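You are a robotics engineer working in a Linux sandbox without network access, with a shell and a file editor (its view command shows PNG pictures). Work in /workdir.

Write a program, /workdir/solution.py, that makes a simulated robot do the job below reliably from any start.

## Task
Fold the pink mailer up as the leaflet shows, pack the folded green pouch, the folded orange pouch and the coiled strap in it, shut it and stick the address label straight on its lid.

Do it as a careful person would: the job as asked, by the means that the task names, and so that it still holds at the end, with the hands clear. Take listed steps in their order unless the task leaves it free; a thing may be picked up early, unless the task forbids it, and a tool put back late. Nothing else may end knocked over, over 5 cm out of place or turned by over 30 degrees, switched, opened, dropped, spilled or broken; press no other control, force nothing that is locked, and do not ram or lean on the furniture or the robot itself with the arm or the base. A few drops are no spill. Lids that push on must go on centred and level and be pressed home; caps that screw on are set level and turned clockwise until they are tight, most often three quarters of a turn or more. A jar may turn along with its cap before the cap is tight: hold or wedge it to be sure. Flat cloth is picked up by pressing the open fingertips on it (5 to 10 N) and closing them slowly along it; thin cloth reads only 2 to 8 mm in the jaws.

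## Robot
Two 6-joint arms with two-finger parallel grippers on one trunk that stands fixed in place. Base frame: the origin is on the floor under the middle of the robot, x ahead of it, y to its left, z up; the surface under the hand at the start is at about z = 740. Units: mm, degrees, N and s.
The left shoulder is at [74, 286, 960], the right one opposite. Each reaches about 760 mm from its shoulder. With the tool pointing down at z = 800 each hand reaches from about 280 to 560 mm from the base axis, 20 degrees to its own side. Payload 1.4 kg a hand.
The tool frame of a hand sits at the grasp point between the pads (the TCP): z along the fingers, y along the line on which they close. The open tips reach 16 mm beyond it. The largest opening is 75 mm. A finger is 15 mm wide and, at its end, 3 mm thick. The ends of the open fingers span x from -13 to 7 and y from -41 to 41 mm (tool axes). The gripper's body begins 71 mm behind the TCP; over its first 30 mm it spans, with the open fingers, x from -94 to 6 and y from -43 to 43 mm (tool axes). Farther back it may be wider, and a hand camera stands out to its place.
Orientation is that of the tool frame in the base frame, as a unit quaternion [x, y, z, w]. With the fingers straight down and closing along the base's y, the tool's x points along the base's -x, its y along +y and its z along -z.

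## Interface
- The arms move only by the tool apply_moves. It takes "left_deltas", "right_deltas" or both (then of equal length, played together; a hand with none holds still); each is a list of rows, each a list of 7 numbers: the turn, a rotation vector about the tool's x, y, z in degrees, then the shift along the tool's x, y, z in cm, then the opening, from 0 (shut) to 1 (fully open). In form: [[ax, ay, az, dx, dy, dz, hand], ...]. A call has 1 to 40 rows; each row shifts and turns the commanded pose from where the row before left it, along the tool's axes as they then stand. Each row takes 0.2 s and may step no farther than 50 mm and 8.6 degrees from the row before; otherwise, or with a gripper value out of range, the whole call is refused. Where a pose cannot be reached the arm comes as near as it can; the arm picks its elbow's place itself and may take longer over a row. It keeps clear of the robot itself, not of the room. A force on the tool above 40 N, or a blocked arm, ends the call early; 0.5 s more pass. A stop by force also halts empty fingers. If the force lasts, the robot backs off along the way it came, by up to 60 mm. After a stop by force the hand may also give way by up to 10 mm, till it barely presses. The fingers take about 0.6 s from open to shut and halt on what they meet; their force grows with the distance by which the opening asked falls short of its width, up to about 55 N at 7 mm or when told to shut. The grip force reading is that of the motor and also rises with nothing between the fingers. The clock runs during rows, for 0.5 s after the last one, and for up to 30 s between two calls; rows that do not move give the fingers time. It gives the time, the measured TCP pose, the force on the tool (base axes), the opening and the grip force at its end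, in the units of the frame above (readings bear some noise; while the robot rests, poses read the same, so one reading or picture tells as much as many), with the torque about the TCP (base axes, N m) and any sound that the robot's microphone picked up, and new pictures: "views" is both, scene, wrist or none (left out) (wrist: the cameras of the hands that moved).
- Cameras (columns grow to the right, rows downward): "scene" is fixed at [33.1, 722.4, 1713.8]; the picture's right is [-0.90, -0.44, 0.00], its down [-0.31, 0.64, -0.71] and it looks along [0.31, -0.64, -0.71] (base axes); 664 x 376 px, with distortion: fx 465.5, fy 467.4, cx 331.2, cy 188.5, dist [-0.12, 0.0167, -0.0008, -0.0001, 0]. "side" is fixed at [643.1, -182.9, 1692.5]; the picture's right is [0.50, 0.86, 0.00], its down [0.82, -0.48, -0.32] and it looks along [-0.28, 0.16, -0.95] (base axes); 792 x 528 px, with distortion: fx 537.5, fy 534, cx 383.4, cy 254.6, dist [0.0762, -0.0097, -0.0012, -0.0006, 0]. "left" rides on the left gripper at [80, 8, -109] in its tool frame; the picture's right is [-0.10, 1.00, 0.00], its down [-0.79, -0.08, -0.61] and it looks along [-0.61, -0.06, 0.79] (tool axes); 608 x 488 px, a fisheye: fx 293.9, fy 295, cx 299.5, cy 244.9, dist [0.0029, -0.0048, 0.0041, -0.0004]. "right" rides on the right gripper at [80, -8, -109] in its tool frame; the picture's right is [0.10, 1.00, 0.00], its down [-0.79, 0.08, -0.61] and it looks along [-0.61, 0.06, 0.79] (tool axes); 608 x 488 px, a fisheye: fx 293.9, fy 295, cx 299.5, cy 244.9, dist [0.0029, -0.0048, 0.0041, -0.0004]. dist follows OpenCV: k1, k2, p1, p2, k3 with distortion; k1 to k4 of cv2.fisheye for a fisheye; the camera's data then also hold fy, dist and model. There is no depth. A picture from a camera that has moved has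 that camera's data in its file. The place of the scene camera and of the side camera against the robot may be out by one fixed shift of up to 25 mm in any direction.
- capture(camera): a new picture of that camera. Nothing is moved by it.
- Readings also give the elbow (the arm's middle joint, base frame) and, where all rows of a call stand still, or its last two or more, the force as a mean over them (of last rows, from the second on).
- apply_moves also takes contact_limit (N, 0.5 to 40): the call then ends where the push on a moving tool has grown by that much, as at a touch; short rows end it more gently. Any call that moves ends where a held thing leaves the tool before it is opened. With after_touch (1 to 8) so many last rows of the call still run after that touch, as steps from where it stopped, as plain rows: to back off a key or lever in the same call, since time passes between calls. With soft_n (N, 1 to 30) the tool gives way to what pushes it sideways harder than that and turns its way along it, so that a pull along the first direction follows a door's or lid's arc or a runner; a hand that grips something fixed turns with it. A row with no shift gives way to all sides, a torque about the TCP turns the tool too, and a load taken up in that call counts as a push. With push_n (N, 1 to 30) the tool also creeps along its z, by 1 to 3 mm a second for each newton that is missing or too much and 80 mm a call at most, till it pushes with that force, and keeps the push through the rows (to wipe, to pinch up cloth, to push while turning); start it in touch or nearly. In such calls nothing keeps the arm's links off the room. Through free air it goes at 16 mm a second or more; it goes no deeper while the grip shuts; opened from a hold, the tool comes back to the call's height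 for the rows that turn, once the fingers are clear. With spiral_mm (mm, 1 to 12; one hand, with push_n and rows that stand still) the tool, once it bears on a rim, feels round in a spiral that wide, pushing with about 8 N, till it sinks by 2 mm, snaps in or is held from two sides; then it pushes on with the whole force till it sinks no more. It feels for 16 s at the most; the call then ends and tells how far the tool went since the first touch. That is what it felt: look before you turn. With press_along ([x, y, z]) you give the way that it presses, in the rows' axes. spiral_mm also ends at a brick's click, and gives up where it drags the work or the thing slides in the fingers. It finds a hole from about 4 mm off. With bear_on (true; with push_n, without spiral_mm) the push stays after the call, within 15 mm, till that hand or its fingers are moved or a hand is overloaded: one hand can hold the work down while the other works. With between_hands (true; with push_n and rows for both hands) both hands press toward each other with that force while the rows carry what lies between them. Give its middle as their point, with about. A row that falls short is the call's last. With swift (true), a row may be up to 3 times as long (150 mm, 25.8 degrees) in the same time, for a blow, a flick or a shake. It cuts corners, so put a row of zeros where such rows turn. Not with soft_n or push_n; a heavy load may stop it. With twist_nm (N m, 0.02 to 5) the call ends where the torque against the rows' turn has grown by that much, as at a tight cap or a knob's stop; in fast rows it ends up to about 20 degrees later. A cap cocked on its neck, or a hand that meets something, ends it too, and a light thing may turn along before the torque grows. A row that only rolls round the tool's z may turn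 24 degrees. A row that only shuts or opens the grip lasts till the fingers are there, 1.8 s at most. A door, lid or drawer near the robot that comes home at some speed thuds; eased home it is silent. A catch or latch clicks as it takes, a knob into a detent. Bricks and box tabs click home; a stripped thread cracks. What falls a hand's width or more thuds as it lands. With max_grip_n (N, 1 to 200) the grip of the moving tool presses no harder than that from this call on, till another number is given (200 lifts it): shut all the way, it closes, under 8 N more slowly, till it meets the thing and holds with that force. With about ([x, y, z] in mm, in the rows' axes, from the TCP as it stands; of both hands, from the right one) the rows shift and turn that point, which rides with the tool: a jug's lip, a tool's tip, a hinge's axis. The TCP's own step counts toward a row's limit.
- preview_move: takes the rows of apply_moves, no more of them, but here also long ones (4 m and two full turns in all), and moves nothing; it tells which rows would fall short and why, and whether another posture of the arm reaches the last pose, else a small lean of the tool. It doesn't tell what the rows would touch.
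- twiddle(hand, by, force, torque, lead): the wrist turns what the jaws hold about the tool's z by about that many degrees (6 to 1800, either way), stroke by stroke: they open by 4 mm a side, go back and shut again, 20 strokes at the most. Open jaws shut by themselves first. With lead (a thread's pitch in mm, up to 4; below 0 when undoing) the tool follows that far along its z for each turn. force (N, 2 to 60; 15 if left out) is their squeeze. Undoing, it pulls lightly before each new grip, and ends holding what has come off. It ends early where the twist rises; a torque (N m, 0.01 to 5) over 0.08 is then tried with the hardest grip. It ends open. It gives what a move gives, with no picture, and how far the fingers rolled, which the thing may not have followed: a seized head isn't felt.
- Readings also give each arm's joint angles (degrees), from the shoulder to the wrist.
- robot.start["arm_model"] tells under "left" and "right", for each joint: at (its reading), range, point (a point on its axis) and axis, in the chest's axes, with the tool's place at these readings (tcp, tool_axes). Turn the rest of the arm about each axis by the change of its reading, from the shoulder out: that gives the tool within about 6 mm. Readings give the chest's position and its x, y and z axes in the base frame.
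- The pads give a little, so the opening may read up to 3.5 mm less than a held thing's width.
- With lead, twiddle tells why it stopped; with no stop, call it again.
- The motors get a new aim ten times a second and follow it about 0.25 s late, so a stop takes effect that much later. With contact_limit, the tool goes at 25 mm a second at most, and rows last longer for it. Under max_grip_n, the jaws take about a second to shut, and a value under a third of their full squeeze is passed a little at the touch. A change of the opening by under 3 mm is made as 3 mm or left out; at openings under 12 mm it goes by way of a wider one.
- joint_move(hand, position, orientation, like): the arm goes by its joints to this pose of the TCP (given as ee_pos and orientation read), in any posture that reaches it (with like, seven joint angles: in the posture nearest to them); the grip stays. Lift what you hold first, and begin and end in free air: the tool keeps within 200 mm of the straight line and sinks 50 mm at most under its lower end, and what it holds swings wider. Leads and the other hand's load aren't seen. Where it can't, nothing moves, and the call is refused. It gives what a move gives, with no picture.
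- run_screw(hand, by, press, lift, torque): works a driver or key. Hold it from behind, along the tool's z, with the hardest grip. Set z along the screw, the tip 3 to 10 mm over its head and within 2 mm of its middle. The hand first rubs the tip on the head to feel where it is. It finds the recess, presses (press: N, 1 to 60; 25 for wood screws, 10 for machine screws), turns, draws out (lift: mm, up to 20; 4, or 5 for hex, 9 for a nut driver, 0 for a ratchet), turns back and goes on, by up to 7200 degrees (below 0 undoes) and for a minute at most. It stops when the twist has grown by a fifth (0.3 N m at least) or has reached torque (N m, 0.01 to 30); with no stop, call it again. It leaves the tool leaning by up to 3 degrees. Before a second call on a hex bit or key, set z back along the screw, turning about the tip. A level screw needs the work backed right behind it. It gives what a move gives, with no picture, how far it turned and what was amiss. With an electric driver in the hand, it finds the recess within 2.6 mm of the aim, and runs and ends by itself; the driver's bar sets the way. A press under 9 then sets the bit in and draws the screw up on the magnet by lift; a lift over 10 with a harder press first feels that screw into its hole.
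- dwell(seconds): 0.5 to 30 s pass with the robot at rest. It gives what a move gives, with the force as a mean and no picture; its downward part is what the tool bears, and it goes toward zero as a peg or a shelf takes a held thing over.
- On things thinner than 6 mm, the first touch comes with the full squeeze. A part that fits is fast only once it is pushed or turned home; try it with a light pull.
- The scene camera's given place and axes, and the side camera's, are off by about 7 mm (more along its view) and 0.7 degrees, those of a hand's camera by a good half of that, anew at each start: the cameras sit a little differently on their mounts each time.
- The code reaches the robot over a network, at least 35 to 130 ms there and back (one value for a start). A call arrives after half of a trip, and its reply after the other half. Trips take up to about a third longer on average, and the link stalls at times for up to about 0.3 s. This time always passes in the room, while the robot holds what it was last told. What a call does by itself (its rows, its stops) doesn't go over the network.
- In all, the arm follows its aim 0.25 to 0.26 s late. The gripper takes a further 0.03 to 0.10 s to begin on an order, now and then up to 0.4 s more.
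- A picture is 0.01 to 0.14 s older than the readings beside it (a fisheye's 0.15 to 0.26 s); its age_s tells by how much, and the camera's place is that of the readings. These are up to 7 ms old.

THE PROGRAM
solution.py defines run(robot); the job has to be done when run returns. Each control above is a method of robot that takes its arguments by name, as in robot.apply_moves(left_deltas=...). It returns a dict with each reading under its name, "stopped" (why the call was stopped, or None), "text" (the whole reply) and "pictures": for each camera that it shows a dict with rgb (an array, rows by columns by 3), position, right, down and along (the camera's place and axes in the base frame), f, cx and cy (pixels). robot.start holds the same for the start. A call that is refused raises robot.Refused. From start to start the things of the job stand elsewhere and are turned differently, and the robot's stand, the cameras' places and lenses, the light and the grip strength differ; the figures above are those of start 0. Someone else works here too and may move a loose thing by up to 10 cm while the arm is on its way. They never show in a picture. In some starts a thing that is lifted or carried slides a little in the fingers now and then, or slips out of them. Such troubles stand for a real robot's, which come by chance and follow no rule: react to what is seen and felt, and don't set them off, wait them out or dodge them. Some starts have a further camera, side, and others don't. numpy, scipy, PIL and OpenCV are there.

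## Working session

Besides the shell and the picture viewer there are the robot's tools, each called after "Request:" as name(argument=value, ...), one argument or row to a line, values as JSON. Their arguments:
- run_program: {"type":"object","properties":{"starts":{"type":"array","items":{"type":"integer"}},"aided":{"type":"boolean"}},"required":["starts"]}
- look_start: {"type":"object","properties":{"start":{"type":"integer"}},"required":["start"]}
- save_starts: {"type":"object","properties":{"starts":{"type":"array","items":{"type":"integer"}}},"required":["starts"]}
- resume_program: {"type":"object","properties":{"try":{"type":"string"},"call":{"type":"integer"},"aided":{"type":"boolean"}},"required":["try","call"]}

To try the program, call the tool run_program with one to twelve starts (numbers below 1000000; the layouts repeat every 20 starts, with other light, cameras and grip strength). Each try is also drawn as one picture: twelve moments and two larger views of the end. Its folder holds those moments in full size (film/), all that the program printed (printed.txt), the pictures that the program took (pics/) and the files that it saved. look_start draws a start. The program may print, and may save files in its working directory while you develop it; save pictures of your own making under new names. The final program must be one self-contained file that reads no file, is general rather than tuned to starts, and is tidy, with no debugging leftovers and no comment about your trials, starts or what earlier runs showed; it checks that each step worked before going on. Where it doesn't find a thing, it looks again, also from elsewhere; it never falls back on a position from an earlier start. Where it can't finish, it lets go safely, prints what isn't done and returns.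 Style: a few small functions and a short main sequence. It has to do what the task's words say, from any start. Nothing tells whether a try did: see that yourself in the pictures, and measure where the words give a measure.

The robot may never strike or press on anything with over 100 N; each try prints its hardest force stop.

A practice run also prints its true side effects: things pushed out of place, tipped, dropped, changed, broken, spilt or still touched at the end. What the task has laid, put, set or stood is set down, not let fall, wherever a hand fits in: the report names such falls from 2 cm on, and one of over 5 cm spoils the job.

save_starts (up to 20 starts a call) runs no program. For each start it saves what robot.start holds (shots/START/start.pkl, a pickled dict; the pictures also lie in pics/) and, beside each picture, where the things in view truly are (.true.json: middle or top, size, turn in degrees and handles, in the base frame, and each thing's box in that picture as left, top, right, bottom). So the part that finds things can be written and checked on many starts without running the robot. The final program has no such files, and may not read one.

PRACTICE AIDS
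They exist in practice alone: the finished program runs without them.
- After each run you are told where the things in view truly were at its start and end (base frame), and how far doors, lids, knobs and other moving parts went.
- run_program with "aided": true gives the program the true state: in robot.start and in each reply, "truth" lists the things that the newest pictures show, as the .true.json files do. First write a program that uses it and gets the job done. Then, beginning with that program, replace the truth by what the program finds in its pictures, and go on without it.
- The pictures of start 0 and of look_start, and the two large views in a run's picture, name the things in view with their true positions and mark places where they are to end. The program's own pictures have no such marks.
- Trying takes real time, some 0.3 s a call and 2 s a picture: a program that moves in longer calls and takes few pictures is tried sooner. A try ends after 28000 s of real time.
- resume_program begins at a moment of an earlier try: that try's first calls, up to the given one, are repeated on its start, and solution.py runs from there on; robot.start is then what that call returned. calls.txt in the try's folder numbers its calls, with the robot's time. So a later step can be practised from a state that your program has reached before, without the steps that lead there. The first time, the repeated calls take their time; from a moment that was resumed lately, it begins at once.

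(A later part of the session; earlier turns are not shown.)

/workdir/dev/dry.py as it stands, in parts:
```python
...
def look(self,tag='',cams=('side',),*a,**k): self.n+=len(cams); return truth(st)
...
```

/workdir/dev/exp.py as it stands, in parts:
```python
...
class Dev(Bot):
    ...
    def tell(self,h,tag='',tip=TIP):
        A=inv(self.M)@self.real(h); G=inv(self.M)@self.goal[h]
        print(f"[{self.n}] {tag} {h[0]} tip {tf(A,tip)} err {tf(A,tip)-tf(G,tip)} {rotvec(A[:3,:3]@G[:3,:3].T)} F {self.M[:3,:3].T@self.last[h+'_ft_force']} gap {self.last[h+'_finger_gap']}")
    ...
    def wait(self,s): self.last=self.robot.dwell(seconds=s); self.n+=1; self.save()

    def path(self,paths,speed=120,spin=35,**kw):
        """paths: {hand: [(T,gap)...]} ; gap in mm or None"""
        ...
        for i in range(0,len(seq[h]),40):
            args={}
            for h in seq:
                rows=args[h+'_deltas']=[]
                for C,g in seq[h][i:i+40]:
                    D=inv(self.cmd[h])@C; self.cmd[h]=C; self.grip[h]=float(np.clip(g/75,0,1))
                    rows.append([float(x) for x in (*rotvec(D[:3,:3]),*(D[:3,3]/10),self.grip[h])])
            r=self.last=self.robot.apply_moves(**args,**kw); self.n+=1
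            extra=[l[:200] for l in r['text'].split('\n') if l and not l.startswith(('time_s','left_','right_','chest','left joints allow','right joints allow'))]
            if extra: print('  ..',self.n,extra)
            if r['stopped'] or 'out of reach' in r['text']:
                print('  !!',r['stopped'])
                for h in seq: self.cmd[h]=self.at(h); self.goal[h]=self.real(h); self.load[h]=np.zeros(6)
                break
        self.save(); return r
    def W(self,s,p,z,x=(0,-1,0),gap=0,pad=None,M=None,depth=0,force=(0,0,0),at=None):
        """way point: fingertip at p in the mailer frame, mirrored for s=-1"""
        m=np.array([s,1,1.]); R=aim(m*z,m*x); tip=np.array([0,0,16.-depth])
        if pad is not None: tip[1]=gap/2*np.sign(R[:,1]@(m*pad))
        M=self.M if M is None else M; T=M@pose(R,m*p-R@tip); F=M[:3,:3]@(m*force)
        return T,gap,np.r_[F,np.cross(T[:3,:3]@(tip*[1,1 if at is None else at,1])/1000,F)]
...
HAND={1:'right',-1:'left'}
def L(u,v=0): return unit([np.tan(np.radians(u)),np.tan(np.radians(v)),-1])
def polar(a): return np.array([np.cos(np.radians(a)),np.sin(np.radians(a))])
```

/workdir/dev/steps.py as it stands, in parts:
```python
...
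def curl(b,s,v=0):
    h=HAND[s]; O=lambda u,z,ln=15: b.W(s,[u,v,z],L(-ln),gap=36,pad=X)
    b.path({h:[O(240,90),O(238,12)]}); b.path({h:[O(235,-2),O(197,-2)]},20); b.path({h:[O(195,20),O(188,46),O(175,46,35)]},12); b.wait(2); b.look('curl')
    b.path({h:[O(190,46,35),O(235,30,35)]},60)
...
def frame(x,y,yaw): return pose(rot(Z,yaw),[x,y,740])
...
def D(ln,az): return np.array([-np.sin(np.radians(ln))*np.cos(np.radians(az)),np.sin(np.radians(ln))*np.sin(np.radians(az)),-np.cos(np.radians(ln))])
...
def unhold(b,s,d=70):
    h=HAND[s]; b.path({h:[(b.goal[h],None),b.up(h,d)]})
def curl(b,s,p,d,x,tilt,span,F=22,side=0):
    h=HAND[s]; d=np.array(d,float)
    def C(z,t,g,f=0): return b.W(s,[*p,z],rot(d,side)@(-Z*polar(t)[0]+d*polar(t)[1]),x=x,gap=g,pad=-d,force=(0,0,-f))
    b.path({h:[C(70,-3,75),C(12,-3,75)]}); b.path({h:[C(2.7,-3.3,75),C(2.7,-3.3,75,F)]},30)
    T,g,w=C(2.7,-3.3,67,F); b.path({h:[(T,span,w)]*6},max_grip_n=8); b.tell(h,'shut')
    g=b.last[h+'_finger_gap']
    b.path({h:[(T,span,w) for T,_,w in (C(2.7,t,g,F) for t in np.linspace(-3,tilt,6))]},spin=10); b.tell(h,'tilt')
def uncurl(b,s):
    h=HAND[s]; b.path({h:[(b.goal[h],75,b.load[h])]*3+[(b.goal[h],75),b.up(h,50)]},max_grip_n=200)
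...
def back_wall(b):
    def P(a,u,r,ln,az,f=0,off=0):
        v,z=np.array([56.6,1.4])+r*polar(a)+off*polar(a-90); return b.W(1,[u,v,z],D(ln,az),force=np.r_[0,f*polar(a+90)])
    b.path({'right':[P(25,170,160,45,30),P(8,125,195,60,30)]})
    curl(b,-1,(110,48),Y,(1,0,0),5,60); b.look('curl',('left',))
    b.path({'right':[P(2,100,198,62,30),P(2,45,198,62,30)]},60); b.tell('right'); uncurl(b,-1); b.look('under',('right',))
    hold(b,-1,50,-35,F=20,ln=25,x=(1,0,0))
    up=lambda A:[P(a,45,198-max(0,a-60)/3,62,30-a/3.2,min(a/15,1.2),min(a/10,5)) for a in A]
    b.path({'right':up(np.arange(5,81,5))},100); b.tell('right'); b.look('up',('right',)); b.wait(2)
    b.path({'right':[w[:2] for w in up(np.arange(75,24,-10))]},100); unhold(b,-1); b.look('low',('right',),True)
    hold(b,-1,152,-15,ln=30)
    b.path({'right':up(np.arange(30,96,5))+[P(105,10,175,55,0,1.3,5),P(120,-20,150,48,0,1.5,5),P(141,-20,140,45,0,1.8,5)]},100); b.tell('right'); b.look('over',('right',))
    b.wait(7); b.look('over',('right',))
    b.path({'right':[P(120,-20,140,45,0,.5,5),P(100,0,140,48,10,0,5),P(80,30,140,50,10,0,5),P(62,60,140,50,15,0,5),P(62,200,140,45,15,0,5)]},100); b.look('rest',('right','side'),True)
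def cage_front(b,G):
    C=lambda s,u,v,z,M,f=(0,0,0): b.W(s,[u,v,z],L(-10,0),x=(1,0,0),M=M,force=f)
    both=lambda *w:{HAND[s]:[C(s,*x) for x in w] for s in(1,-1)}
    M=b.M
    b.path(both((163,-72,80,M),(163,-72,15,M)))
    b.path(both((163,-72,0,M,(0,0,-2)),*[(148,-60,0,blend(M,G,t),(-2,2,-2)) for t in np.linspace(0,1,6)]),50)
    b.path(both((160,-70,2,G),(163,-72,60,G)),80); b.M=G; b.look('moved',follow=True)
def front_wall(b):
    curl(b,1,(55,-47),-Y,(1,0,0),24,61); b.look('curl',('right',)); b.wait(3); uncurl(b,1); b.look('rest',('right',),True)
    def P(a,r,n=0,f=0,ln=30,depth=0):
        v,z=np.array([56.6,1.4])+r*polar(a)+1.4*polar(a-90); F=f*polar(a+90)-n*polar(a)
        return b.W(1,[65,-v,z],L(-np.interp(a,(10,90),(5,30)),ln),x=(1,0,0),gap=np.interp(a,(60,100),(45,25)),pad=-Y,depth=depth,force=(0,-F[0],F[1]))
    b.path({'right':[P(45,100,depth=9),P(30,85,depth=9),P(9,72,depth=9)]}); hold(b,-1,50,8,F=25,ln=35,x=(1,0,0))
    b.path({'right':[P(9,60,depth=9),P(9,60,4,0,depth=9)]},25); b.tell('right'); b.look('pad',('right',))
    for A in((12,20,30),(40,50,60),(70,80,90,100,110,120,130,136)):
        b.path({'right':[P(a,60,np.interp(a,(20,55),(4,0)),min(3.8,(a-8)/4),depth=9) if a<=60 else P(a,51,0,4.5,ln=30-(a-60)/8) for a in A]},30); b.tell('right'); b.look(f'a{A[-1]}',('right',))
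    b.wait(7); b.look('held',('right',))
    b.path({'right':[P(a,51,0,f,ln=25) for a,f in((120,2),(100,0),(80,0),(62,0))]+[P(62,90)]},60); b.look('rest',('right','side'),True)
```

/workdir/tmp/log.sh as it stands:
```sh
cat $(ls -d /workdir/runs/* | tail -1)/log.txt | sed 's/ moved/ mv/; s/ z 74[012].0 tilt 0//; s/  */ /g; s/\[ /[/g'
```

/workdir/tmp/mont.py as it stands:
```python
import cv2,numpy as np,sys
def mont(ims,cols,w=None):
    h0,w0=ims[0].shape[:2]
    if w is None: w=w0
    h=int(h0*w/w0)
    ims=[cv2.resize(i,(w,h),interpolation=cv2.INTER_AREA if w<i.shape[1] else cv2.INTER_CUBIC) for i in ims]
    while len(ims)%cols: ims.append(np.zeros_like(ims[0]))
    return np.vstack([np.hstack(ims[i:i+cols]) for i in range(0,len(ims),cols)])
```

View /workdir/tmp/o.png

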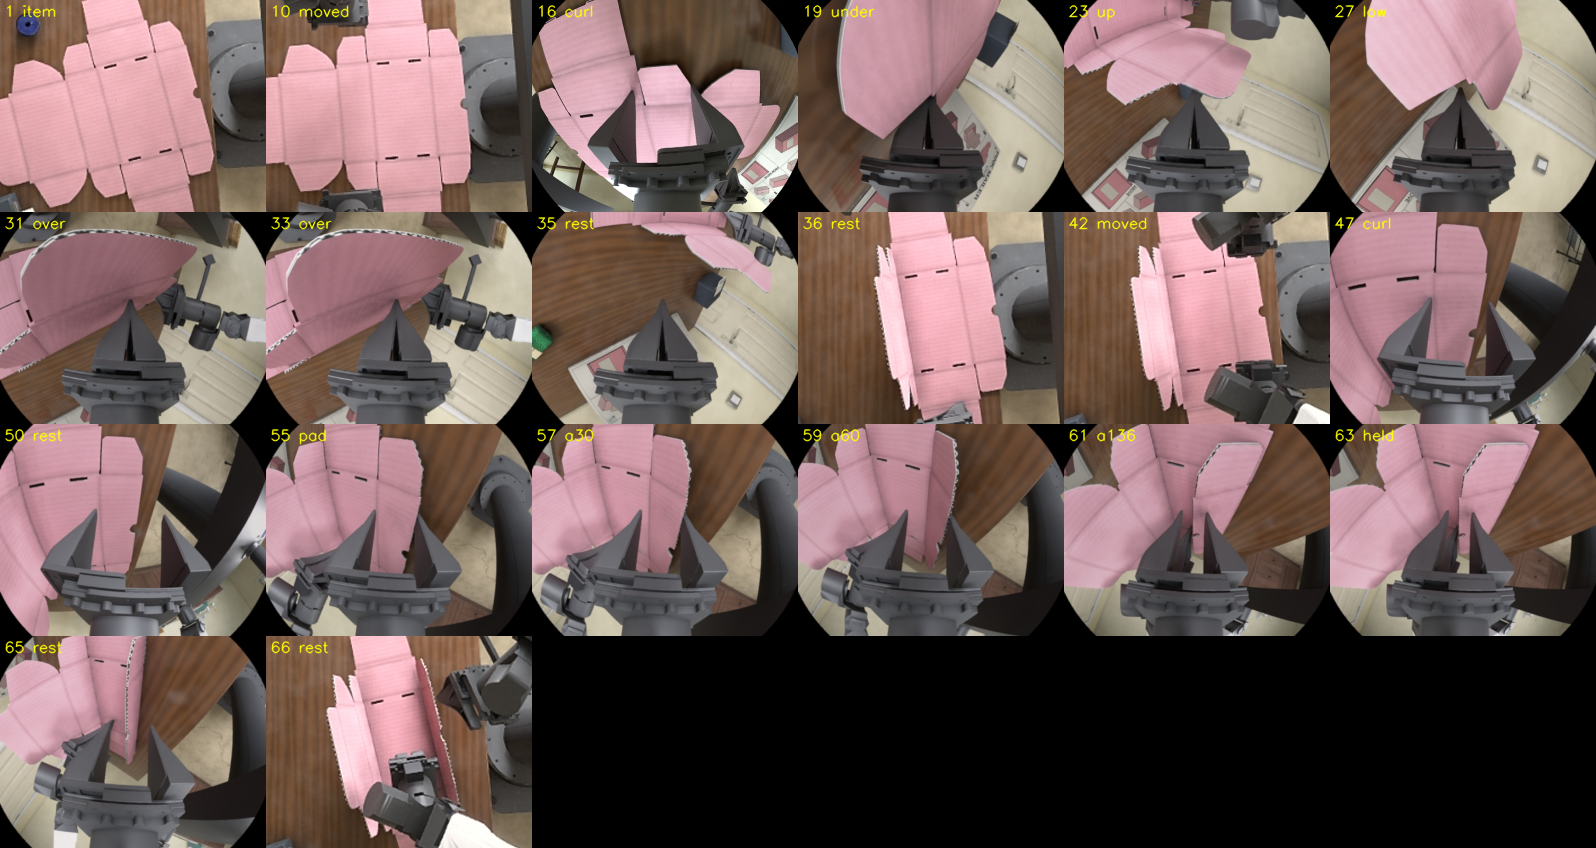

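```bash
cd /workdir
python - <<'E'
import sys,pickle; sys.path.insert(0,'dev')
from steps import *
S=pickle.load(open('runs/032_start1/states.pkl','rb'))
for n in (45,46): print(n,S[n][4]['right_joint angles'],S[n][4]['right_ft_force'],S[n][4]['right_wrist_torque'])
E
grep -n "^46" -A3 runs/032_start1/calls.txt | cut -c1-300
python - <<'E'
s=open('/workdir/dev/exp.py').read()
s=s.replace("'left joints allow','right joints allow'))]\n            if extra: print('  ..',self.n","'left joints allow','right joints allow','stops so far'))]\n            if extra: print('  ..',self.n")
open('/workdir/dev/exp.py','w').write(s)
E
cat >> dev/steps.py <<'E'
def precurl(b,s):
    curl(b,s,(151,0),X,(0,-1,0),40,62,F=18); b.wait(4); b.look('curl',(HAND[s],)); uncurl(b,s)
    b.path({HAND[s]:[b.W(s,[230,0,110],L(-10),gap=40)]}); b.look('rest',(HAND[s],),True)
def ear(b,s,k,wall=77):
    """k=-1 front, +1 back"""
    h=HAND[s]; up=np.r_[0,k*polar(wall)[0],polar(wall)[1]]; inn=np.r_[0,-k*polar(wall)[1],polar(wall)[0]]
    def E(e,off=5,f=0,hgt=36,r=33):
        c,n=polar(e); rad=c*X+n*inn; tan=-n*X+c*inn
        z=D(45,np.interp(e,(0,70),(15,45))) if k>0 else D(np.interp(e,(0,90),(30,35)),np.interp(e,(0,90),(50,15)))
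        return b.W(s,np.array([92.4,k*56.6,1.4])+hgt*up+r*rad-off*tan,z,force=f*tan)
    b.path({h:[E(0,25,hgt=110,r=110),E(0,25,r=75),E(0,20)]})
    b.path({h:[E(e,6,min(2,e/10)) for e in range(0,126,12)]},60); b.tell(h); b.wait(3); b.look('ear',(h,))
    b.path({h:[E(e) for e in (105,85,65,45)]+[E(40,15,hgt=80,r=70)]},80); b.look('rest',(h,))
def roll(b,s):
    h=HAND[s]; O=np.array([95.7,1.4])
    def C(al,ga,r,ln,f=0,gap=0,az=30):
        u,z=O+61.1*polar(al)+6.8*polar((al+ga)/2)+r*polar(ga)+2*polar(ga-90); fu,fz=f*polar(ga+90)
        return b.W(s,[u,-5,z],D(ln,az),force=(fu,0,fz),gap=gap)
    S=lambda u,z,ln=57:b.W(s,[u,-5,z],D(ln,15))
    b.path({h:[S(250,70,45),S(245,12)]}); b.path({h:[S(240,3),S(200,3)]},40); b.tell(h); b.look('under',(h,))
    b.path({h:[C(al,al+30,30,57,1.5,az=15+al/6) for al in range(0,51,10)]+[C(al,al+33,28,55,2.5) for al in range(60,91,10)]},60); b.tell(h); b.look('up',(h,))
    V=lambda u,z,gap,f=(0,0,0):b.W(s,[u,-5,z],L(0,22),gap=gap,pad=-X,force=f)
    b.path({h:[C(90,140,30,45,3,az=35),C(90,160,30,32,3.5,az=55),V(62,74,0,(-.5,0,-3.5))]},50); b.tell(h); b.look('over',(h,))
    b.path({h:[V(62,74,72,(-.5,0,-3.5))]*2+[V(62,45,72,(0,0,-3.5))]},50); b.tell(h); b.look('down',(h,))
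    b.path({h:[V(62,42,40,(0,0,-3)),V(68,28,30,(0,0,-2))]},20); b.tell(h); b.look('in',(h,))
    b.path({h:[V(78,25,19),V(87,25,10)]},10); b.tell(h); b.look('near',(h,))
    T=V(87,25,10)[0]; b.path({h:[(T,0)]*4}); b.tell(h); b.look('pinch',(h,))
    b.path({h:[(T,30)]*3}); b.look('open',(h,'side'))
E
cat > solution.py <<'E'
import sys; sys.path.insert(0,'/workdir/dev')
from steps import *
def run(robot):
    b=Dev(robot,('032_start1',10))
    precurl(b,1); precurl(b,-1)
    back_wall(b); unhold(b,-1)
    b.path({'right':[b.W(1,[260,0,170],L(-20))]})
    cage_front(b,frame(385,0,-90))
    front_wall(b)
    b.path({'right':[b.W(1,[130,-100,110],D(30,50))]})
    ear(b,1,-1); ear(b,1,1)
    roll(b,1)
E
sed -i 's/curl(b,1,(55,-47),-Y,(1,0,0),24,61)/curl(b,1,(55,-47),-Y,(1,0,0),21,61,F=18)/' dev/steps.py
python dev/dry.py 1
```

```text
45 [51.7, 38.5, 0.0, 106.9, 30.6, 92.3, -42.1] [-0.1, -0.2, 23.5] [0.1, -0.65, 0.0]
46 [45.6, 50.8, 0.0, 82.2, 59.7, 80.9, -49.6] [1.7, 1.0, -0.2] [-0.06, 0.01, 0.0]
46:46 110.6 s apply_moves
47-47 110.7 s capture
48-48 114.3 s dwell
49-49 116.5 s apply_moves
dry done 115   DRY 69 rows 12 {'right bar': (16, 10)}
   DRY 70 rows 9 {'right bar': (17, 0)}
   DRY 71 rows 11 {'right bar': (17, 0)}
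   DRY 72 rows 5 {'right bar': (21, 0)}
   DRY 86 rows 10 {'right bar': (20, 3)}
```

```bash
cd /workdir; sed -i 's/frame(385,0,-90)/frame(398,0,-90)/' solution.py
```

```text
(no output)
```

Request:
resume_program(
  try="032_start1",
  call=10,
  aided=true,
)

```text
start 1: the program ran to its end; ended at 241 s after 105 calls; force stops 0; side effects: post box is still touched; picture: runs/033_start1/film.png
truly, at the start (base frame, mm): pink mailer middle [390.0, 30.0, 741.0], turned -79.0 degrees; folded green pouch middle [590.0, -368.0, 749.0], turned -75.0 degrees; pink mailer inside top [394.0, 31.0, 743.0], turned -79.0 degrees; folded orange pouch middle [447.0, -394.0, 749.0], turned 95.0 degrees; coiled strap middle [584.0, -140.0, 749.0], turned -96.0 degrees; address label middle [617.0, 230.0, 815.0], turned -74.0 degrees; pink mailer left inner wall middle [353.0, 220.0, 741.0], turned to 0.0 degrees (shut 90.0, open 0.0); pink mailer left wall top middle [359.0, 188.0, 741.0], turned to 0.0 degrees (shut 90.0, open 0.0); pink mailer left outer wall middle [366.0, 154.0, 741.0], turned to -0.0 degrees (shut 90.0, open 0.0); pink mailer left front ear middle [283.0, 129.0, 741.0], turned to -0.0 degrees (shut 90.0, open 0.0); pink mailer left back ear middle [452.0, 162.0, 741.0], turned to 0.0 degrees (shut 90.0, open 0.0); pink mailer left lid wing middle [539.0, 168.0, 741.0], turned to 0.0 degrees (shut 90.0, open 0.0)
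truly, at the end (base frame, mm): pink mailer middle [384.0, 8.0, 741.0], turned -78.0 degrees; folded green pouch middle [590.0, -368.0, 749.0], turned -75.0 degrees; pink mailer inside top [388.0, 9.0, 743.0], turned -78.0 degrees; folded orange pouch middle [447.0, -394.0, 749.0], turned 95.0 degrees; coiled strap middle [484.0, -491.0, 749.0], turned -134.0 degrees; address label middle [617.0, 230.0, 815.0], turned -74.0 degrees; pink mailer right outer wall middle [410.0, -116.0, 741.0], turned to -0.0 degrees (shut 90.0, open 0.0); pink mailer right front ear middle [352.0, -118.0, 771.0], turned to 13.6 degrees (shut 90.0, open 0.0); pink mailer right back ear middle [448.0, -85.0, 775.0], turned to 62.0 degrees (shut 90.0, open 0.0); pink mailer left outer wall middle [357.0, 132.0, 742.0], turned to 0.1 degrees (shut 90.0, open 0.0); pink mailer right wall top middle [417.0, -149.0, 742.0], turned to 0.3 degrees (shut 90.0, open 0.0); pink mailer left back ear middle [422.0, 136.0, 769.0], turned to -1.2 degrees (shut 90.0, open 0.0); pink mailer back wall middle [447.0, 22.0, 771.0], turned to 74.7 degrees (shut 90.0, open 0.0); pink mailer left front ear middle [297.0, 109.0, 770.0], turned to 0.3 degrees (shut 90.0, open 0.0); pink mailer front wall middle [322.0, -5.0, 771.0], turned to 76.8 degrees (shut 90.0, open 0.0); pink mailer left wall top middle [350.0, 165.0, 742.0], turned to 1.6 degrees (shut 90.0, open 0.0)
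truly, parts that move: pink mailer left inner wall turns from 90 (shut) to 0 (open) degrees: 0 at the start, 0 to 31.9 on the way, 11.8 at the end; pink mailer left wall top turns from 90 (shut) to 0 (open) degrees: 0 at the start, -0.2 to 15.1 on the way, 1.6 at the end; pink mailer left outer wall turns from 90 (shut) to 0 (open) degrees: -0 at the start, -0.2 to 0.7 on the way, 0.1 at the end; pink mailer left front ear turns from 90 (shut) to 0 (open) degrees: -0 at the start, -0 to 1.4 on the way, 0.3 at the end; pink mailer left back ear turns from 90 (shut) to 0 (open) degrees: 0 at the start, -2.6 to 7.2 on the way, -1.2 at the end; pink mailer left lid wing turns from 90 (shut) to 0 (open) degrees: 0 at the start, 0 to 0 on the way, 0 at the end; pink mailer right lid wing turns from 90 (shut) to 0 (open) degrees: 0 at the start, 0 to 0.1 on the way, 0.1 at the end; pink mailer right back ear turns from 90 (shut) to 0 (open) degrees: 0 at the start, -1.2 to 110.5 on the way, 62 at the end
```

```bash
cd /workdir; sh tmp/log.sh | sed -E 's/ [A-Za-z]+=-?[012]\b//g' | cut -c1-170; python tmp/show.py last all 84-9999 5 320
```

```text
[13] shut r tip [190.9 0.5 -1.7] err [6.4 0.5 -2.5] [-0.1 -1.8 -0.1] F [-1. 1.4 18.4] gap 68.5
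[14] tilt r tip [177.5 0.5 20.7] err [0.3 0.5 -4. ] [0.2 0.4 -0. ] F [1.4 -0.9 16.8] gap 62.5
[16] curl t=44.5 mv [0. 0.] 0 | 
[19] rest t=49.9 mv [0. 0.] 0 | 
[22] shut l tip [-189.8 0. -0.2] err [-5.4 0. -1. ] [0.2 1.6 -0.1] F [0.6 -0.1 19.8] gap 69.9
[23] tilt l tip [-177.5 -0.7 21.5] err [0.3 -0.7 -3.7] [-0. -0.4 0.2] F [-1.7 -0.4 17.9] gap 63.6
[25] curl t=67.1 mv [4. 0.9] 0 | Linn=12
[28] rest t=72.6 mv [5. 0.9] 0 | Linn=12
[32] shut l tip [-109.7 83.7 -1.2] err [0.3 2.2 -1.9] [0.9 0.9 0.4] F [0.5 -2.3 22.8] gap 65.1
[33] tilt l tip [-108.5 82.1 3.6] err [1.5 1.7 -2. ] [-0.1 -0.6 0.2] F [1.2 0.8 23.9] gap 65.1
[34] curl t=85.9 mv [-1. 1.] 0 | bwall=7 Lbear=6 Linn=12
[35] r tip [58.6 259.3 6.6] err [13.6 4.8 -1.7] [-0.3 -0.8 -1.6] F [4.1 -2.8 0.7] gap 0.0
[37] under t=91.8 mv [-4. -1.9] 2 z 744.0 tilt 1 | bwall=3 Linn=12
[39] hold l tip [-54. -34.3 2.6] err [-4. 0.7 -0.1] [0.3 0.8 0.1] F [-1. -0.6 23.5] gap 0.0
[40] r tip [53.1 100.8 181.8] err [8.1 6.1 -7.2] [-0.1 -1.6 -1.3] F [1.2 2.9 0.6] gap 0.0
[41] up t=100.6 mv [-7. 2.1] 5 | bwall=75 Linn=12 lid=10
[45] low t=108.7 mv [-7. 2.1] 5 | bwall=35 Linn=12
[47] hold l tip [-154.6 -15.9 0. ] err [-2.6 -0.9 -2.7] [0.3 1.3 -0.4] F [-0.7 -0.8 20.5] gap 0.0
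[48] r tip [-18.3 -50.6 90.9] err [1.7 -1.5 -2.5] [-1.2 0.2 0.3] F [-0.3 2.3 0.8] gap 0.0
[49] over t=120.6 mv [0. 0.] 0 | Linn=12 lid=10
[51] over t=128.3 mv [0. 0.] 0 | Lbear=-3 Linn=12 lid=10
[54] rest t=132.8 mv [0. 0.] 0 | bwall=78 Linn=12
[60] mv t=145.9 moved [-9. -22.] 8 | Linn=12
[63] shut r tip [55.1 -86.6 -2.1] err [0.1 -6.2 -2.8] [-1.8 0.3 0.2] F [-1.2 0.5 17.1] gap 67.3
[64] tilt r tip [55. -80.2 10.6] err [0. -1.8 -4.2] [-0.2 -0.3 0.2] F [-0.2 -1.3 17.5] gap 61.4
[65] curl t=156.6 mv [0. 0.] 0 | fwall=6 Linn=12
[68] rest t=164.2 mv [0. 0.] 0 | fwall=6 Linn=12
[71] hold l tip [-59.1 5.4 -2.4] err [-9.1 -2.6 -5.1] [-0.3 1.8 0.3] F [-1.9 -0.3 29.4] gap 0.0
[72] r tip [66.4 -91.9 12.8] err [2. 0.2 -0.1] [0.2 -0. -0.1] F [-0.5 -4.3 0.6] gap 45.5
[73] pad t=173.9 mv [0. 0.] 0 | bwall=75 fwall=6 Linn=12
[74] r tip [68.9 -82.9 31.1] err [5.5 2.4 -2.7] [0.2 -1.1 -0.3] F [1.1 -5.3 -2.1] gap 45.5
[75] a30 t=175.6 mv [1.3 1.8] 1 | bwall=75 fwall=24 Linn=12
[76] r tip [67.6 -65.6 52.3] err [5.4 -1.5 -4.2] [-0.8 -1. -0.3] F [0.1 -3.9 1. ] gap 45.5
[77] a60 t=177.6 mv [1.3 1.8] 1 | bwall=75 fwall=51 Linn=12
[78] r tip [66.3 -0. 47.3] err [1.3 9.1 5.1] [2.1 0.1 -0.7] F [0.2 -3.6 2.2] gap 24.8
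[79] a136 t=181.4 mv [2. 6.8] 4 | bwall=74 fwall=131
[81] held t=189.0 mv [2.1 7.8] 4 | bwall=74 fwall=131
[84] rest t=191.9 mv [2.1 7.8] 4 | bwall=74 fwall=77 Linn=12
[87] r tip [109.7 -49.9 43.7] err [28.6 -15.9 0.1] [-4.7 -3.5 -2.6] F [14.4 -4.8 10.8] gap 0.0
[89] ear t=204.7 mv [0. 0.] 0 | bwall=74 fwall=95 Rfear=30
[91] rest t=207.0 mv [0. 0.] 0 | bwall=74 fwall=77 Rfear=14
[93] r tip [80.7 36.2 45.4] err [-0.4 2.3 1.8] [1.1 0.5 0.3] F [1. -2. 0.2] gap 0.0
[95] ear t=216.9 mv [0. 0.] 0 | bwall=75 fwall=77 Rbear=110 Rfear=14
[97] rest t=219.2 mv [0. 0.] 0 | bwall=75 fwall=77 Rbear=62
[99] r tip [220.8 8.3 2.8] err [20.8 13.3 -0.2] [3.3 -1.7 -1.5] F [8.6 2.3 0.9] gap 0.0
[100] under t=223.5 mv [0. 0.] 0 | bwall=75 fwall=77 Linn=12
[101] r tip [77. -12.3 89.2] err [-3.2 -7.3 -4.4] [-1.3 0.6 1. ] F [1.9 0.9 0.5] gap 0.0
[102] up t=228.2 mv [0. 0.] 0 | bwall=75 fwall=77 Rbear=62 Rfear=14
[103] r tip [66.7 -17.4 63.7] err [4.7 -12.4 -10.3] [-2.3 -0.2 0.3] F [2. -1.7 1.3] gap 0.0
[104] over t=230.5 mv [0. 0.] 0 | bwall=75 fwall=77 Rbear=62 Rfear=14
[105] r tip [106.4 -17.2 35.9] err [8.4 -12.2 -9.1] [-2.5 -1.3 0. ] F [-0. -1.5 0.9] gap 72.2
[106] down t=232.8 mv [0. 0.] 0 | bwall=75 fwall=77 Rbear=62 Rfear=14
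[107] r tip [87.7 -10.7 24.3] err [4.7 -5.7 -3.7] [-1.4 -0.7 0.1] F [0.4 0. 0.9] gap 30.0
[108] in t=235.3 mv [0. 0.] 0 | bwall=75 fwall=77 Rbear=62 Rfear=14
[109] r tip [92.9 -5.3 22.1] err [0.9 -0.3 -2.9] [-0.3 -0.4 -0.1] F [-0.2 0.6 -0.7] gap 10.0
[110] near t=237.2 mv [0. 0.] 0 | bwall=75 fwall=77 Rbear=62 Rfear=14
[111] r tip [92.9 -5.2 21.9] err [0.9 -0.2 -3.1] [-0.3 -0.4 -0.1] F [0.2 0.9 -0.9] gap 0.0
[112] pinch t=238.9 mv [0. 0.] 0 | bwall=75 fwall=77 Rbear=62 Rfear=14
[115] open t=240.3 mv [0. 0.] 0 | bwall=75 fwall=77 Rbear=62 Rfear=14
/workdir/runs/033_start1 14
```

View /workdir/tmp/o.png

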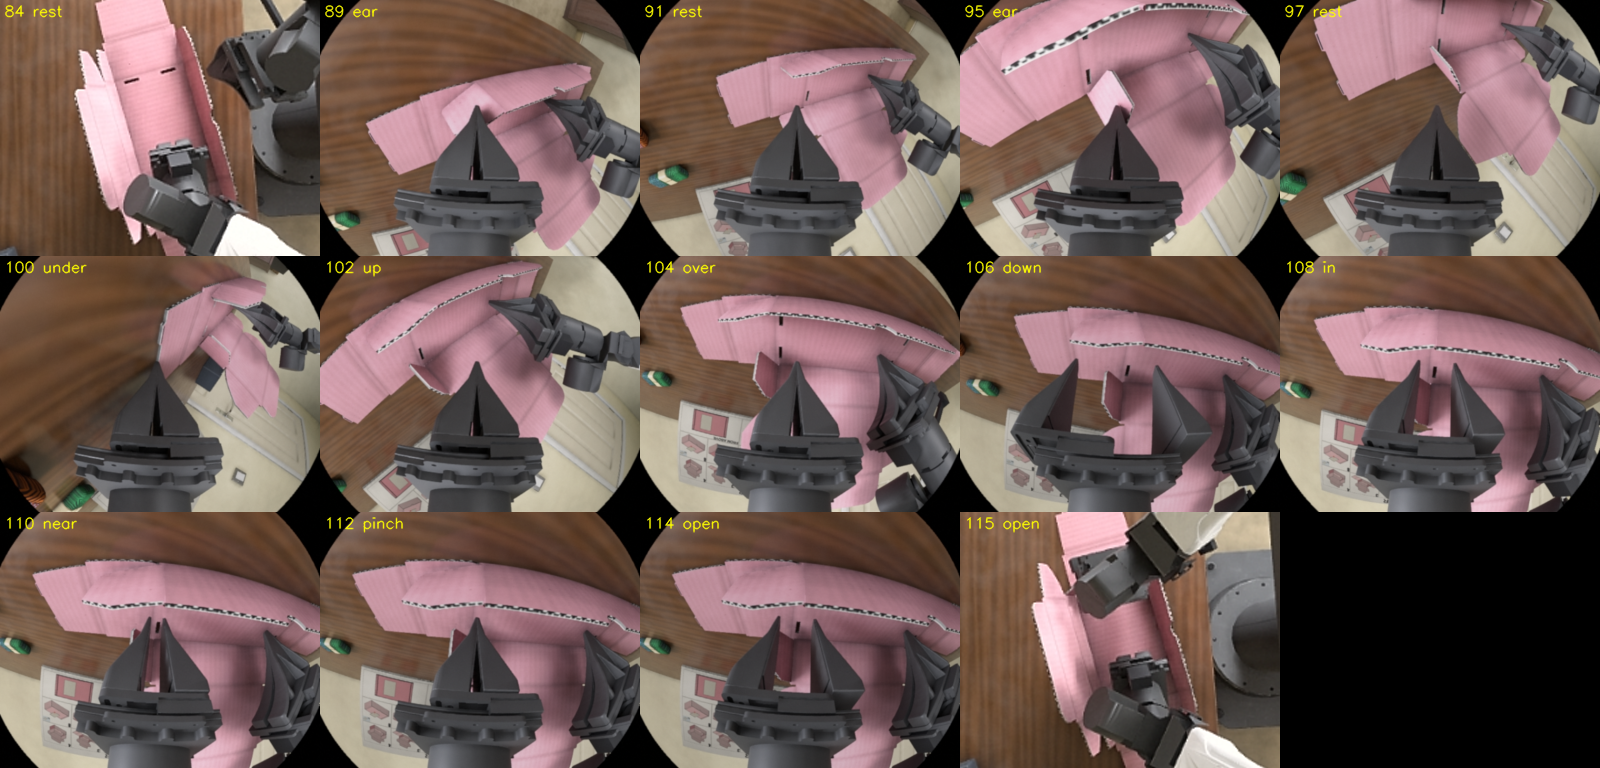

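```bash
cd /workdir; cat tmp/zoom.py | head -20; python - <<'E'
import pickle,cv2,numpy as np
ims=[]
for n in (89,95):
    c=pickle.load(open(f'runs/033_start1/snap_{n:04d}_right.pkl','rb')); im=c['rgb'][110:290,180:420,::-1]
    ims.append(cv2.resize(im,None,fx=3,fy=3,interpolation=cv2.INTER_CUBIC))
cv2.imwrite('tmp/o.png',np.hstack(ims))
E
```

```text
import sys,glob,pickle; sys.path.insert(0,'/workdir/dev'); sys.path.insert(0,'/workdir/tmp')
from lib import *
from mont import mont
run=sorted(glob.glob('/workdir/runs/*'))[-1] if sys.argv[1]=='last' else sorted(glob.glob('/workdir/runs/*'+sys.argv[1]+'*'))[-1]
x0,y0,x1,y1=map(int,sys.argv[4].split(',')); want=set()
for p in sys.argv[3].split(','):
    a=p.split('-'); want|=set(range(int(a[0]),int(a[-1])+1))
ims=[];W=int(sys.argv[6])
for f in sorted(glob.glob(run+f'/snap_*{sys.argv[2]}.pkl')):
    c=pickle.load(open(f,'rb'))
    if c['n'] not in want: continue
    im=cv2.resize(c['rgb'][y0:y1,x0:x1,::-1],(W,W*(y1-y0)//(x1-x0)),interpolation=cv2.INTER_CUBIC); cv2.putText(im,f"{c['n']} {c['tag']}",(4,16),0,.5,(0,255,255),1,cv2.LINE_AA); ims.append(im)
cv2.imwrite('/workdir/tmp/o.png',mont(ims,int(sys.argv[5])))
```

View /workdir/tmp/o.png

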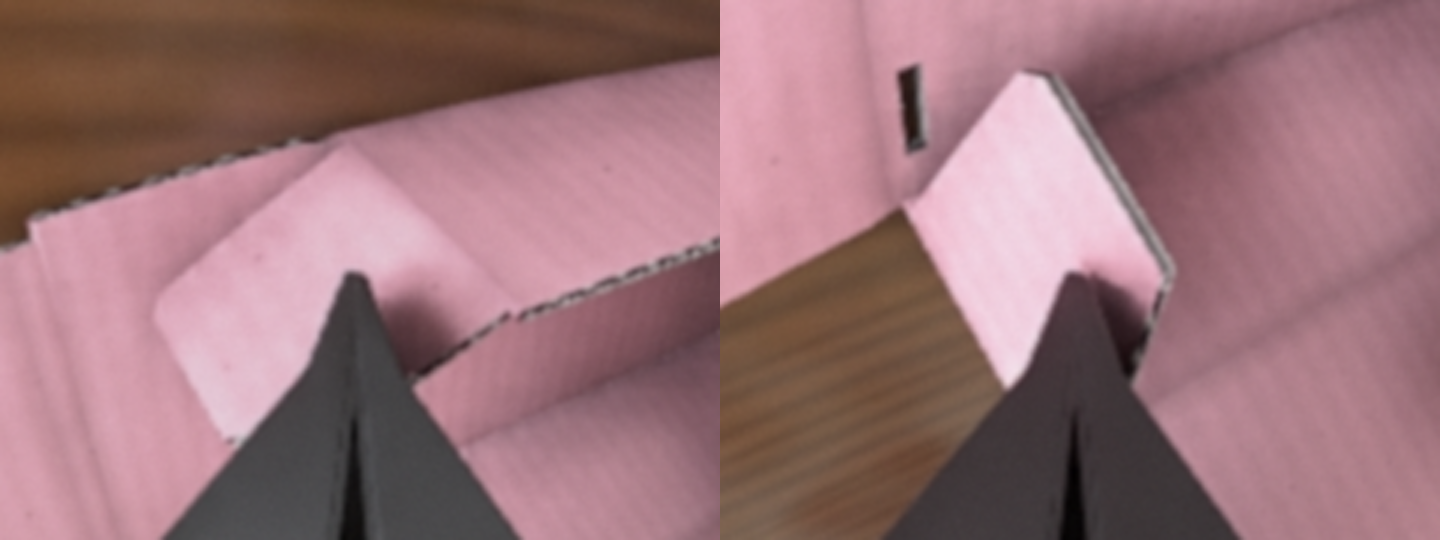

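```bash
cd /workdir; python - <<'E'
s=open('dev/steps.py').read()
s=s.replace("def curl(b,s,p,d,x,tilt,span,F=22,side=0)","def curl(b,s,p,d,x,tilt,span,F=25,side=0)")
s=s.replace("curl(b,1,(55,-47),-Y,(1,0,0),21,61,F=18)","curl(b,1,(55,-46),-Y,(1,0,0),19,56)")
s=s.replace("curl(b,s,(151,0),X,(0,-1,0),40,62,F=18)","curl(b,s,(150,0),X,(0,-1,0),38,55)")
s=s.replace("def E(e,off=5,f=0,hgt=36,r=33)","def E(e,off=5,f=0,hgt=26,r=38)")
s=s.replace("z=D(45,np.interp(e,(0,70),(15,45))) if k>0 else D(np.interp(e,(0,90),(30,35)),np.interp(e,(0,90),(50,15)))","z=D(48,np.interp(e,(0,70),(15,42))) if k>0 else D(np.interp(e,(30,100),(55,45)),np.interp(e,(0,90),(28,10)))")
s=s.replace("b.path({h:[E(0,25,hgt=110,r=110),E(0,25,r=75),E(0,20)]})","b.path({h:[E(0,30,hgt=100,r=110),E(0,30,r=80,hgt=35),E(0,25)]})")
s=s.replace("for e in range(0,126,12)]","for e in range(0,133,12)]")
s=s.replace("P(2,45,198,62,30)]},60)","P(3,56,198,62,30)]},60)")
s=s.replace("up=lambda A:[P(a,45,","up=lambda A:[P(a,np.interp(a,(5,25),(55,48)),")
s+='''def shove(b,G):
    P=lambda v,z,M=None:b.W(1,[0,v,z],L(0,33),gap=75,M=M)
    b.path({'right':[b.W(1,[200,-10,150],L(-20,10)),P(0,90),P(30,14)]}); b.path({'right':[P(50,14),P(55,14,G),P(20,30,G),P(0,90,G)]},50); b.M=G; b.look('pushed',follow=True)
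'''
open('dev/steps.py','w').write(s)
E
cat > solution.py <<'E'
import sys; sys.path.insert(0,'/workdir/dev')
from steps import *
def run(robot):
    b=Dev(robot,('032_start1',10))
    precurl(b,1); precurl(b,-1)
    back_wall(b); unhold(b,-1)
    b.path({'left':[b.W(-1,[260,0,140],L(-20))],'right':[b.W(1,[260,0,170],L(-20))]})
    shove(b,frame(395,b.M[1,3],-90))
    front_wall(b)
    b.path({'right':[b.W(1,[130,-100,110],D(30,50))]})
    ear(b,1,-1); ear(b,1,1)
    roll(b,1)
E
cat > tmp/log.sh <<'E'
cat $(ls -d /workdir/runs/* | tail -1)/log.txt | sed 's/ moved/ mv/; s/ z 74[012].0 tilt 0//; s/  */ /g; s/\[ /[/g; s/ t=[0-9.]*//; s/ mv \[-\?0\. -\?0\.\] -\?0//' | sed -E 's/ [A-Za-z]+=-?[012]\b//g; s/\.[0-9]?([] ])/\1/g' | cut -c1-170 | awk -v n=${1:-0} '{k=$1; gsub(/[^0-9]/,"",k)} k+0>=n || /\.\.|!!|\?\?/'
E
python dev/dry.py 1
```

```text
dry done 114   DRY 85 rows 10 {'right bar': (24, 4)}
```

Request:
resume_program(
  try="032_start1",
  call=10,
  aided=true,
)

```text
start 1: the program ran to its end; ended at 212 s after 80 calls; force stops 1, the hardest at 40 N; side effects: post box is still touched; picture: runs/034_start1/film.png
truly, at the start (base frame, mm): pink mailer middle [390.0, 30.0, 741.0], turned -79.0 degrees; folded green pouch middle [590.0, -368.0, 749.0], turned -75.0 degrees; pink mailer inside top [394.0, 31.0, 743.0], turned -79.0 degrees; folded orange pouch middle [447.0, -394.0, 749.0], turned 95.0 degrees; coiled strap middle [584.0, -140.0, 749.0], turned -96.0 degrees; address label middle [617.0, 230.0, 815.0], turned -74.0 degrees; pink mailer left inner wall middle [353.0, 220.0, 741.0], turned to 0.0 degrees (shut 90.0, open 0.0); pink mailer left wall top middle [359.0, 188.0, 741.0], turned to 0.0 degrees (shut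 90.0, open 0.0); pink mailer left outer wall middle [366.0, 154.0, 741.0], turned to -0.0 degrees (shut 90.0, open 0.0); pink mailer left front ear middle [283.0, 129.0, 741.0], turned to -0.0 degrees (shut 90.0, open 0.0); pink mailer left back ear middle [452.0, 162.0, 741.0], turned to 0.0 degrees (shut 90.0, open 0.0); pink mailer left lid wing middle [539.0, 168.0, 741.0], turned to 0.0 degrees (shut 90.0, open 0.0)
truly, at the end (base frame, mm): pink mailer middle [429.0, 11.0, 741.0], turned -68.0 degrees; folded green pouch middle [590.0, -368.0, 749.0], turned -75.0 degrees; pink mailer inside top [432.0, 13.0, 743.0], turned -68.0 degrees; folded orange pouch middle [447.0, -394.0, 749.0], turned 95.0 degrees; coiled strap middle [484.0, -491.0, 749.0], turned -134.0 degrees; address label middle [617.0, 230.0, 815.0], turned -74.0 degrees; pink mailer left outer wall middle [382.0, 129.0, 742.0], turned to 0.0 degrees (shut 90.0, open 0.0); pink mailer left back ear middle [448.0, 146.0, 768.0], turned to -1.2 degrees (shut 90.0, open 0.0); pink mailer back wall middle [492.0, 37.0, 770.0], turned to 68.2 degrees (shut 90.0, open 0.0); pink mailer left wall top middle [369.0, 160.0, 742.0], turned to 0.8 degrees (shut 90.0, open 0.0); pink mailer right wall top middle [488.0, -138.0, 742.0], turned to 0.4 degrees (shut 90.0, open 0.0); pink mailer right front ear middle [393.0, -129.0, 746.0], turned to 0.0 degrees (shut 90.0, open 0.0); pink mailer right inner wall middle [500.0, -168.0, 742.0], turned to 0.2 degrees (shut 90.0, open 0.0); pink mailer left front ear middle [306.0, 89.0, 747.0], turned to 1.2 degrees (shut 90.0, open 0.0); pink mailer right outer wall middle [475.0, -106.0, 742.0], turned to 0.1 degrees (shut 90.0, open 0.0); pink mailer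 front wall middle [348.0, -20.0, 747.0], turned to 9.7 degrees (shut 90.0, open 0.0)
truly, parts that move: pink mailer left inner wall turns from 90 (shut) to 0 (open) degrees: 0 at the start, 0 to 41.4 on the way, 17.2 at the end; pink mailer left wall top turns from 90 (shut) to 0 (open) degrees: 0 at the start, -0.2 to 11.6 on the way, 0.8 at the end; pink mailer left outer wall turns from 90 (shut) to 0 (open) degrees: -0 at the start, -0.5 to 0.7 on the way, 0 at the end; pink mailer left front ear turns from 90 (shut) to 0 (open) degrees: -0 at the start, -0 to 1.4 on the way, 1.2 at the end; pink mailer left back ear turns from 90 (shut) to 0 (open) degrees: 0 at the start, -2.5 to 7.5 on the way, -1.2 at the end; pink mailer left lid wing turns from 90 (shut) to 0 (open) degrees: 0 at the start, 0 to 0 on the way, 0 at the end; pink mailer right back ear turns from 90 (shut) to 0 (open) degrees: 0.2 at the start, -1.3 to 0.2 on the way, -1.2 at the end; pink mailer right wall top turns from 90 (shut) to 0 (open) degrees: 0 at the start, 0 to 0.5 on the way, 0.4 at the end
```

```bash
cd /workdir; sh tmp/log.sh; python tmp/show.py last all 86-9999 5 320
```

```text
[13] shut r tip [190 -1 -3 ] err [6 -1 -3] [-0 -2 0 ] F [-0 0 25] gap 69.9
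[14] tilt r tip [175 0 16] err [-1 0 -7] [-0 0 -0] F [1 -0 22] gap 56.2
[16] curl mv [-2 0] 0 | 
[19] rest mv [-3 0] 0 | 
[22] shut l tip [-189 -0 -0] err [-5 -0 -1] [0 1 -0] F [1 -0 27 ] gap 70.3
[23] tilt l tip [-177 -0 19] err [0 -0 -4] [-0 -0 0] F [-1 -1 24] gap 62.9
[25] curl mv [4 1] 0 | Linn=41
[28] rest mv [4 1] 0 | Linn=17
[32] shut l tip [-110 83 -1] err [-0 2 -1] [0 0 0] F [0 -0 26] gap 64.4
[33] tilt l tip [-110 80 2] err [-0 0 -2] [0 0 0] F [0 0 27 ] gap 64.4
[34] curl mv [0 1] 0 | bwall=7 Lbear=7 Linn=17
[35] r tip [65 259 11] err [9 4 -0] [-0 -0 -0] F [2 2 -0] gap 0.0
[37] under mv [-3 -0] 2 z 743 tilt 1 | bwall=3 Linn=17
[39] hold l tip [-54 -35 2] err [-4 -0 -0] [0 0 -0] F [-1 -0 22] gap 0.0
[40] r tip [54 102 184] err [6 7 -4 ] [0 -0 -1] F [1 2 0] gap 0.0
[41] up mv [-6 2] 4 | bwall=73 Linn=17 lid=11
[45] low mv [-6 2] 4 | bwall=34 Linn=17
[47] hold l tip [-155 -16 -0] err [-3 -1 -2] [0 1 -0] F [-1 0 21 ] gap 0.0
[48] r tip [-18 -51 91] err [1 -2 -1] [-1 -0 0] F [-0 3 0] gap 0.0
[49] over | Linn=17 lid=10
[51] over | Linn=17 lid=9
[54] rest | bwall=78 Linn=17
[59] pushed mv [-4 -5] 1 | bwall=68 Linn=17
[62] shut r tip [56 -87 -4 ] err [1 -7 -4] [-2 0 0] F [-0 0 25] gap 71.4
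[63] tilt r tip [55 -79 8] err [0 -0 -5] [0 -0 0] F [-0 -0 25] gap 67.7
[64] curl | bwall=68 fwall=24 Linn=17
 . 66 ["right hand out of reach, approached as far as the arm can: row 1 (row 1: the arm can't take that pose from this posture; short by 0 mm and 4 degrees)"]
 !! None
[67] rest mv [0 1] 0 | bwall=68 fwall=8 Linn=17
 . 68 ["right hand out of reach, approached as far as the arm can: row 10 (row 10: the arm would meet the robot's body; short by 9 mm and 1 degrees)"]
 !! None
[70] hold l tip [-58 3 -2] err [-8 -4 -5] [-0 1 0] F [-0 -0 28] gap 0.0
[71] r tip [65 -100 10] err [0 -7 -2] [-2 -1 0] F [1 -12 18] gap 45.5
[72] pad | bwall=68 fwall=7 Linn=17
[73] r tip [66 -85 14] err [2 0 -19] [-2 -0 -0] F [-4 -3 -2] gap 45.9
[74] a30 mv [0 1] 1 | bwall=68 fwall=13 Linn=17
[75] r tip [74 -69 28] err [12 -5 -27] [-3 -1 -0] F [-0 -1 -2] gap 45.5
[76] a60 mv [3 9] 6 | bwall=68 fwall=25 Linn=17
[77] r tip [94 -43 3] err [29 -33 -38] [-9 -4 -1] F [4 -9 9] gap 25.5
[78] a136 mv [2 35 ] 19 | bwall=68 fwall=3 Linn=17
[80] held mv [1 36 ] 20 | bwall=68 fwall=4 Linn=17
[83] rest mv [1 37 ] 21 | bwall=68 fwall=10 Linn=17
 . 85 ['stopped in row 10 (right hand): the force on the tool passed its limit at 40 N (the readings are from after the stop); the commanded pose is now the measured one'
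 !! stopped in row 10 (right hand): the force on the tool passed its limit at 40 N (the readings are from after the stop); the commanded pose is now the measured one
[86] r tip [66 -43 25] err [-4 -12 -8] [-2 0 0] F [-0 -0 -0] gap 0.0
[88] ear mv [1 0] 0 | bwall=68 fwall=10
[90] rest mv [1 0] 0 | bwall=68 fwall=10
 ?? margin right -99 [3 78 21 77 41 -10] 0
/workdir/runs/034_start1 2
```

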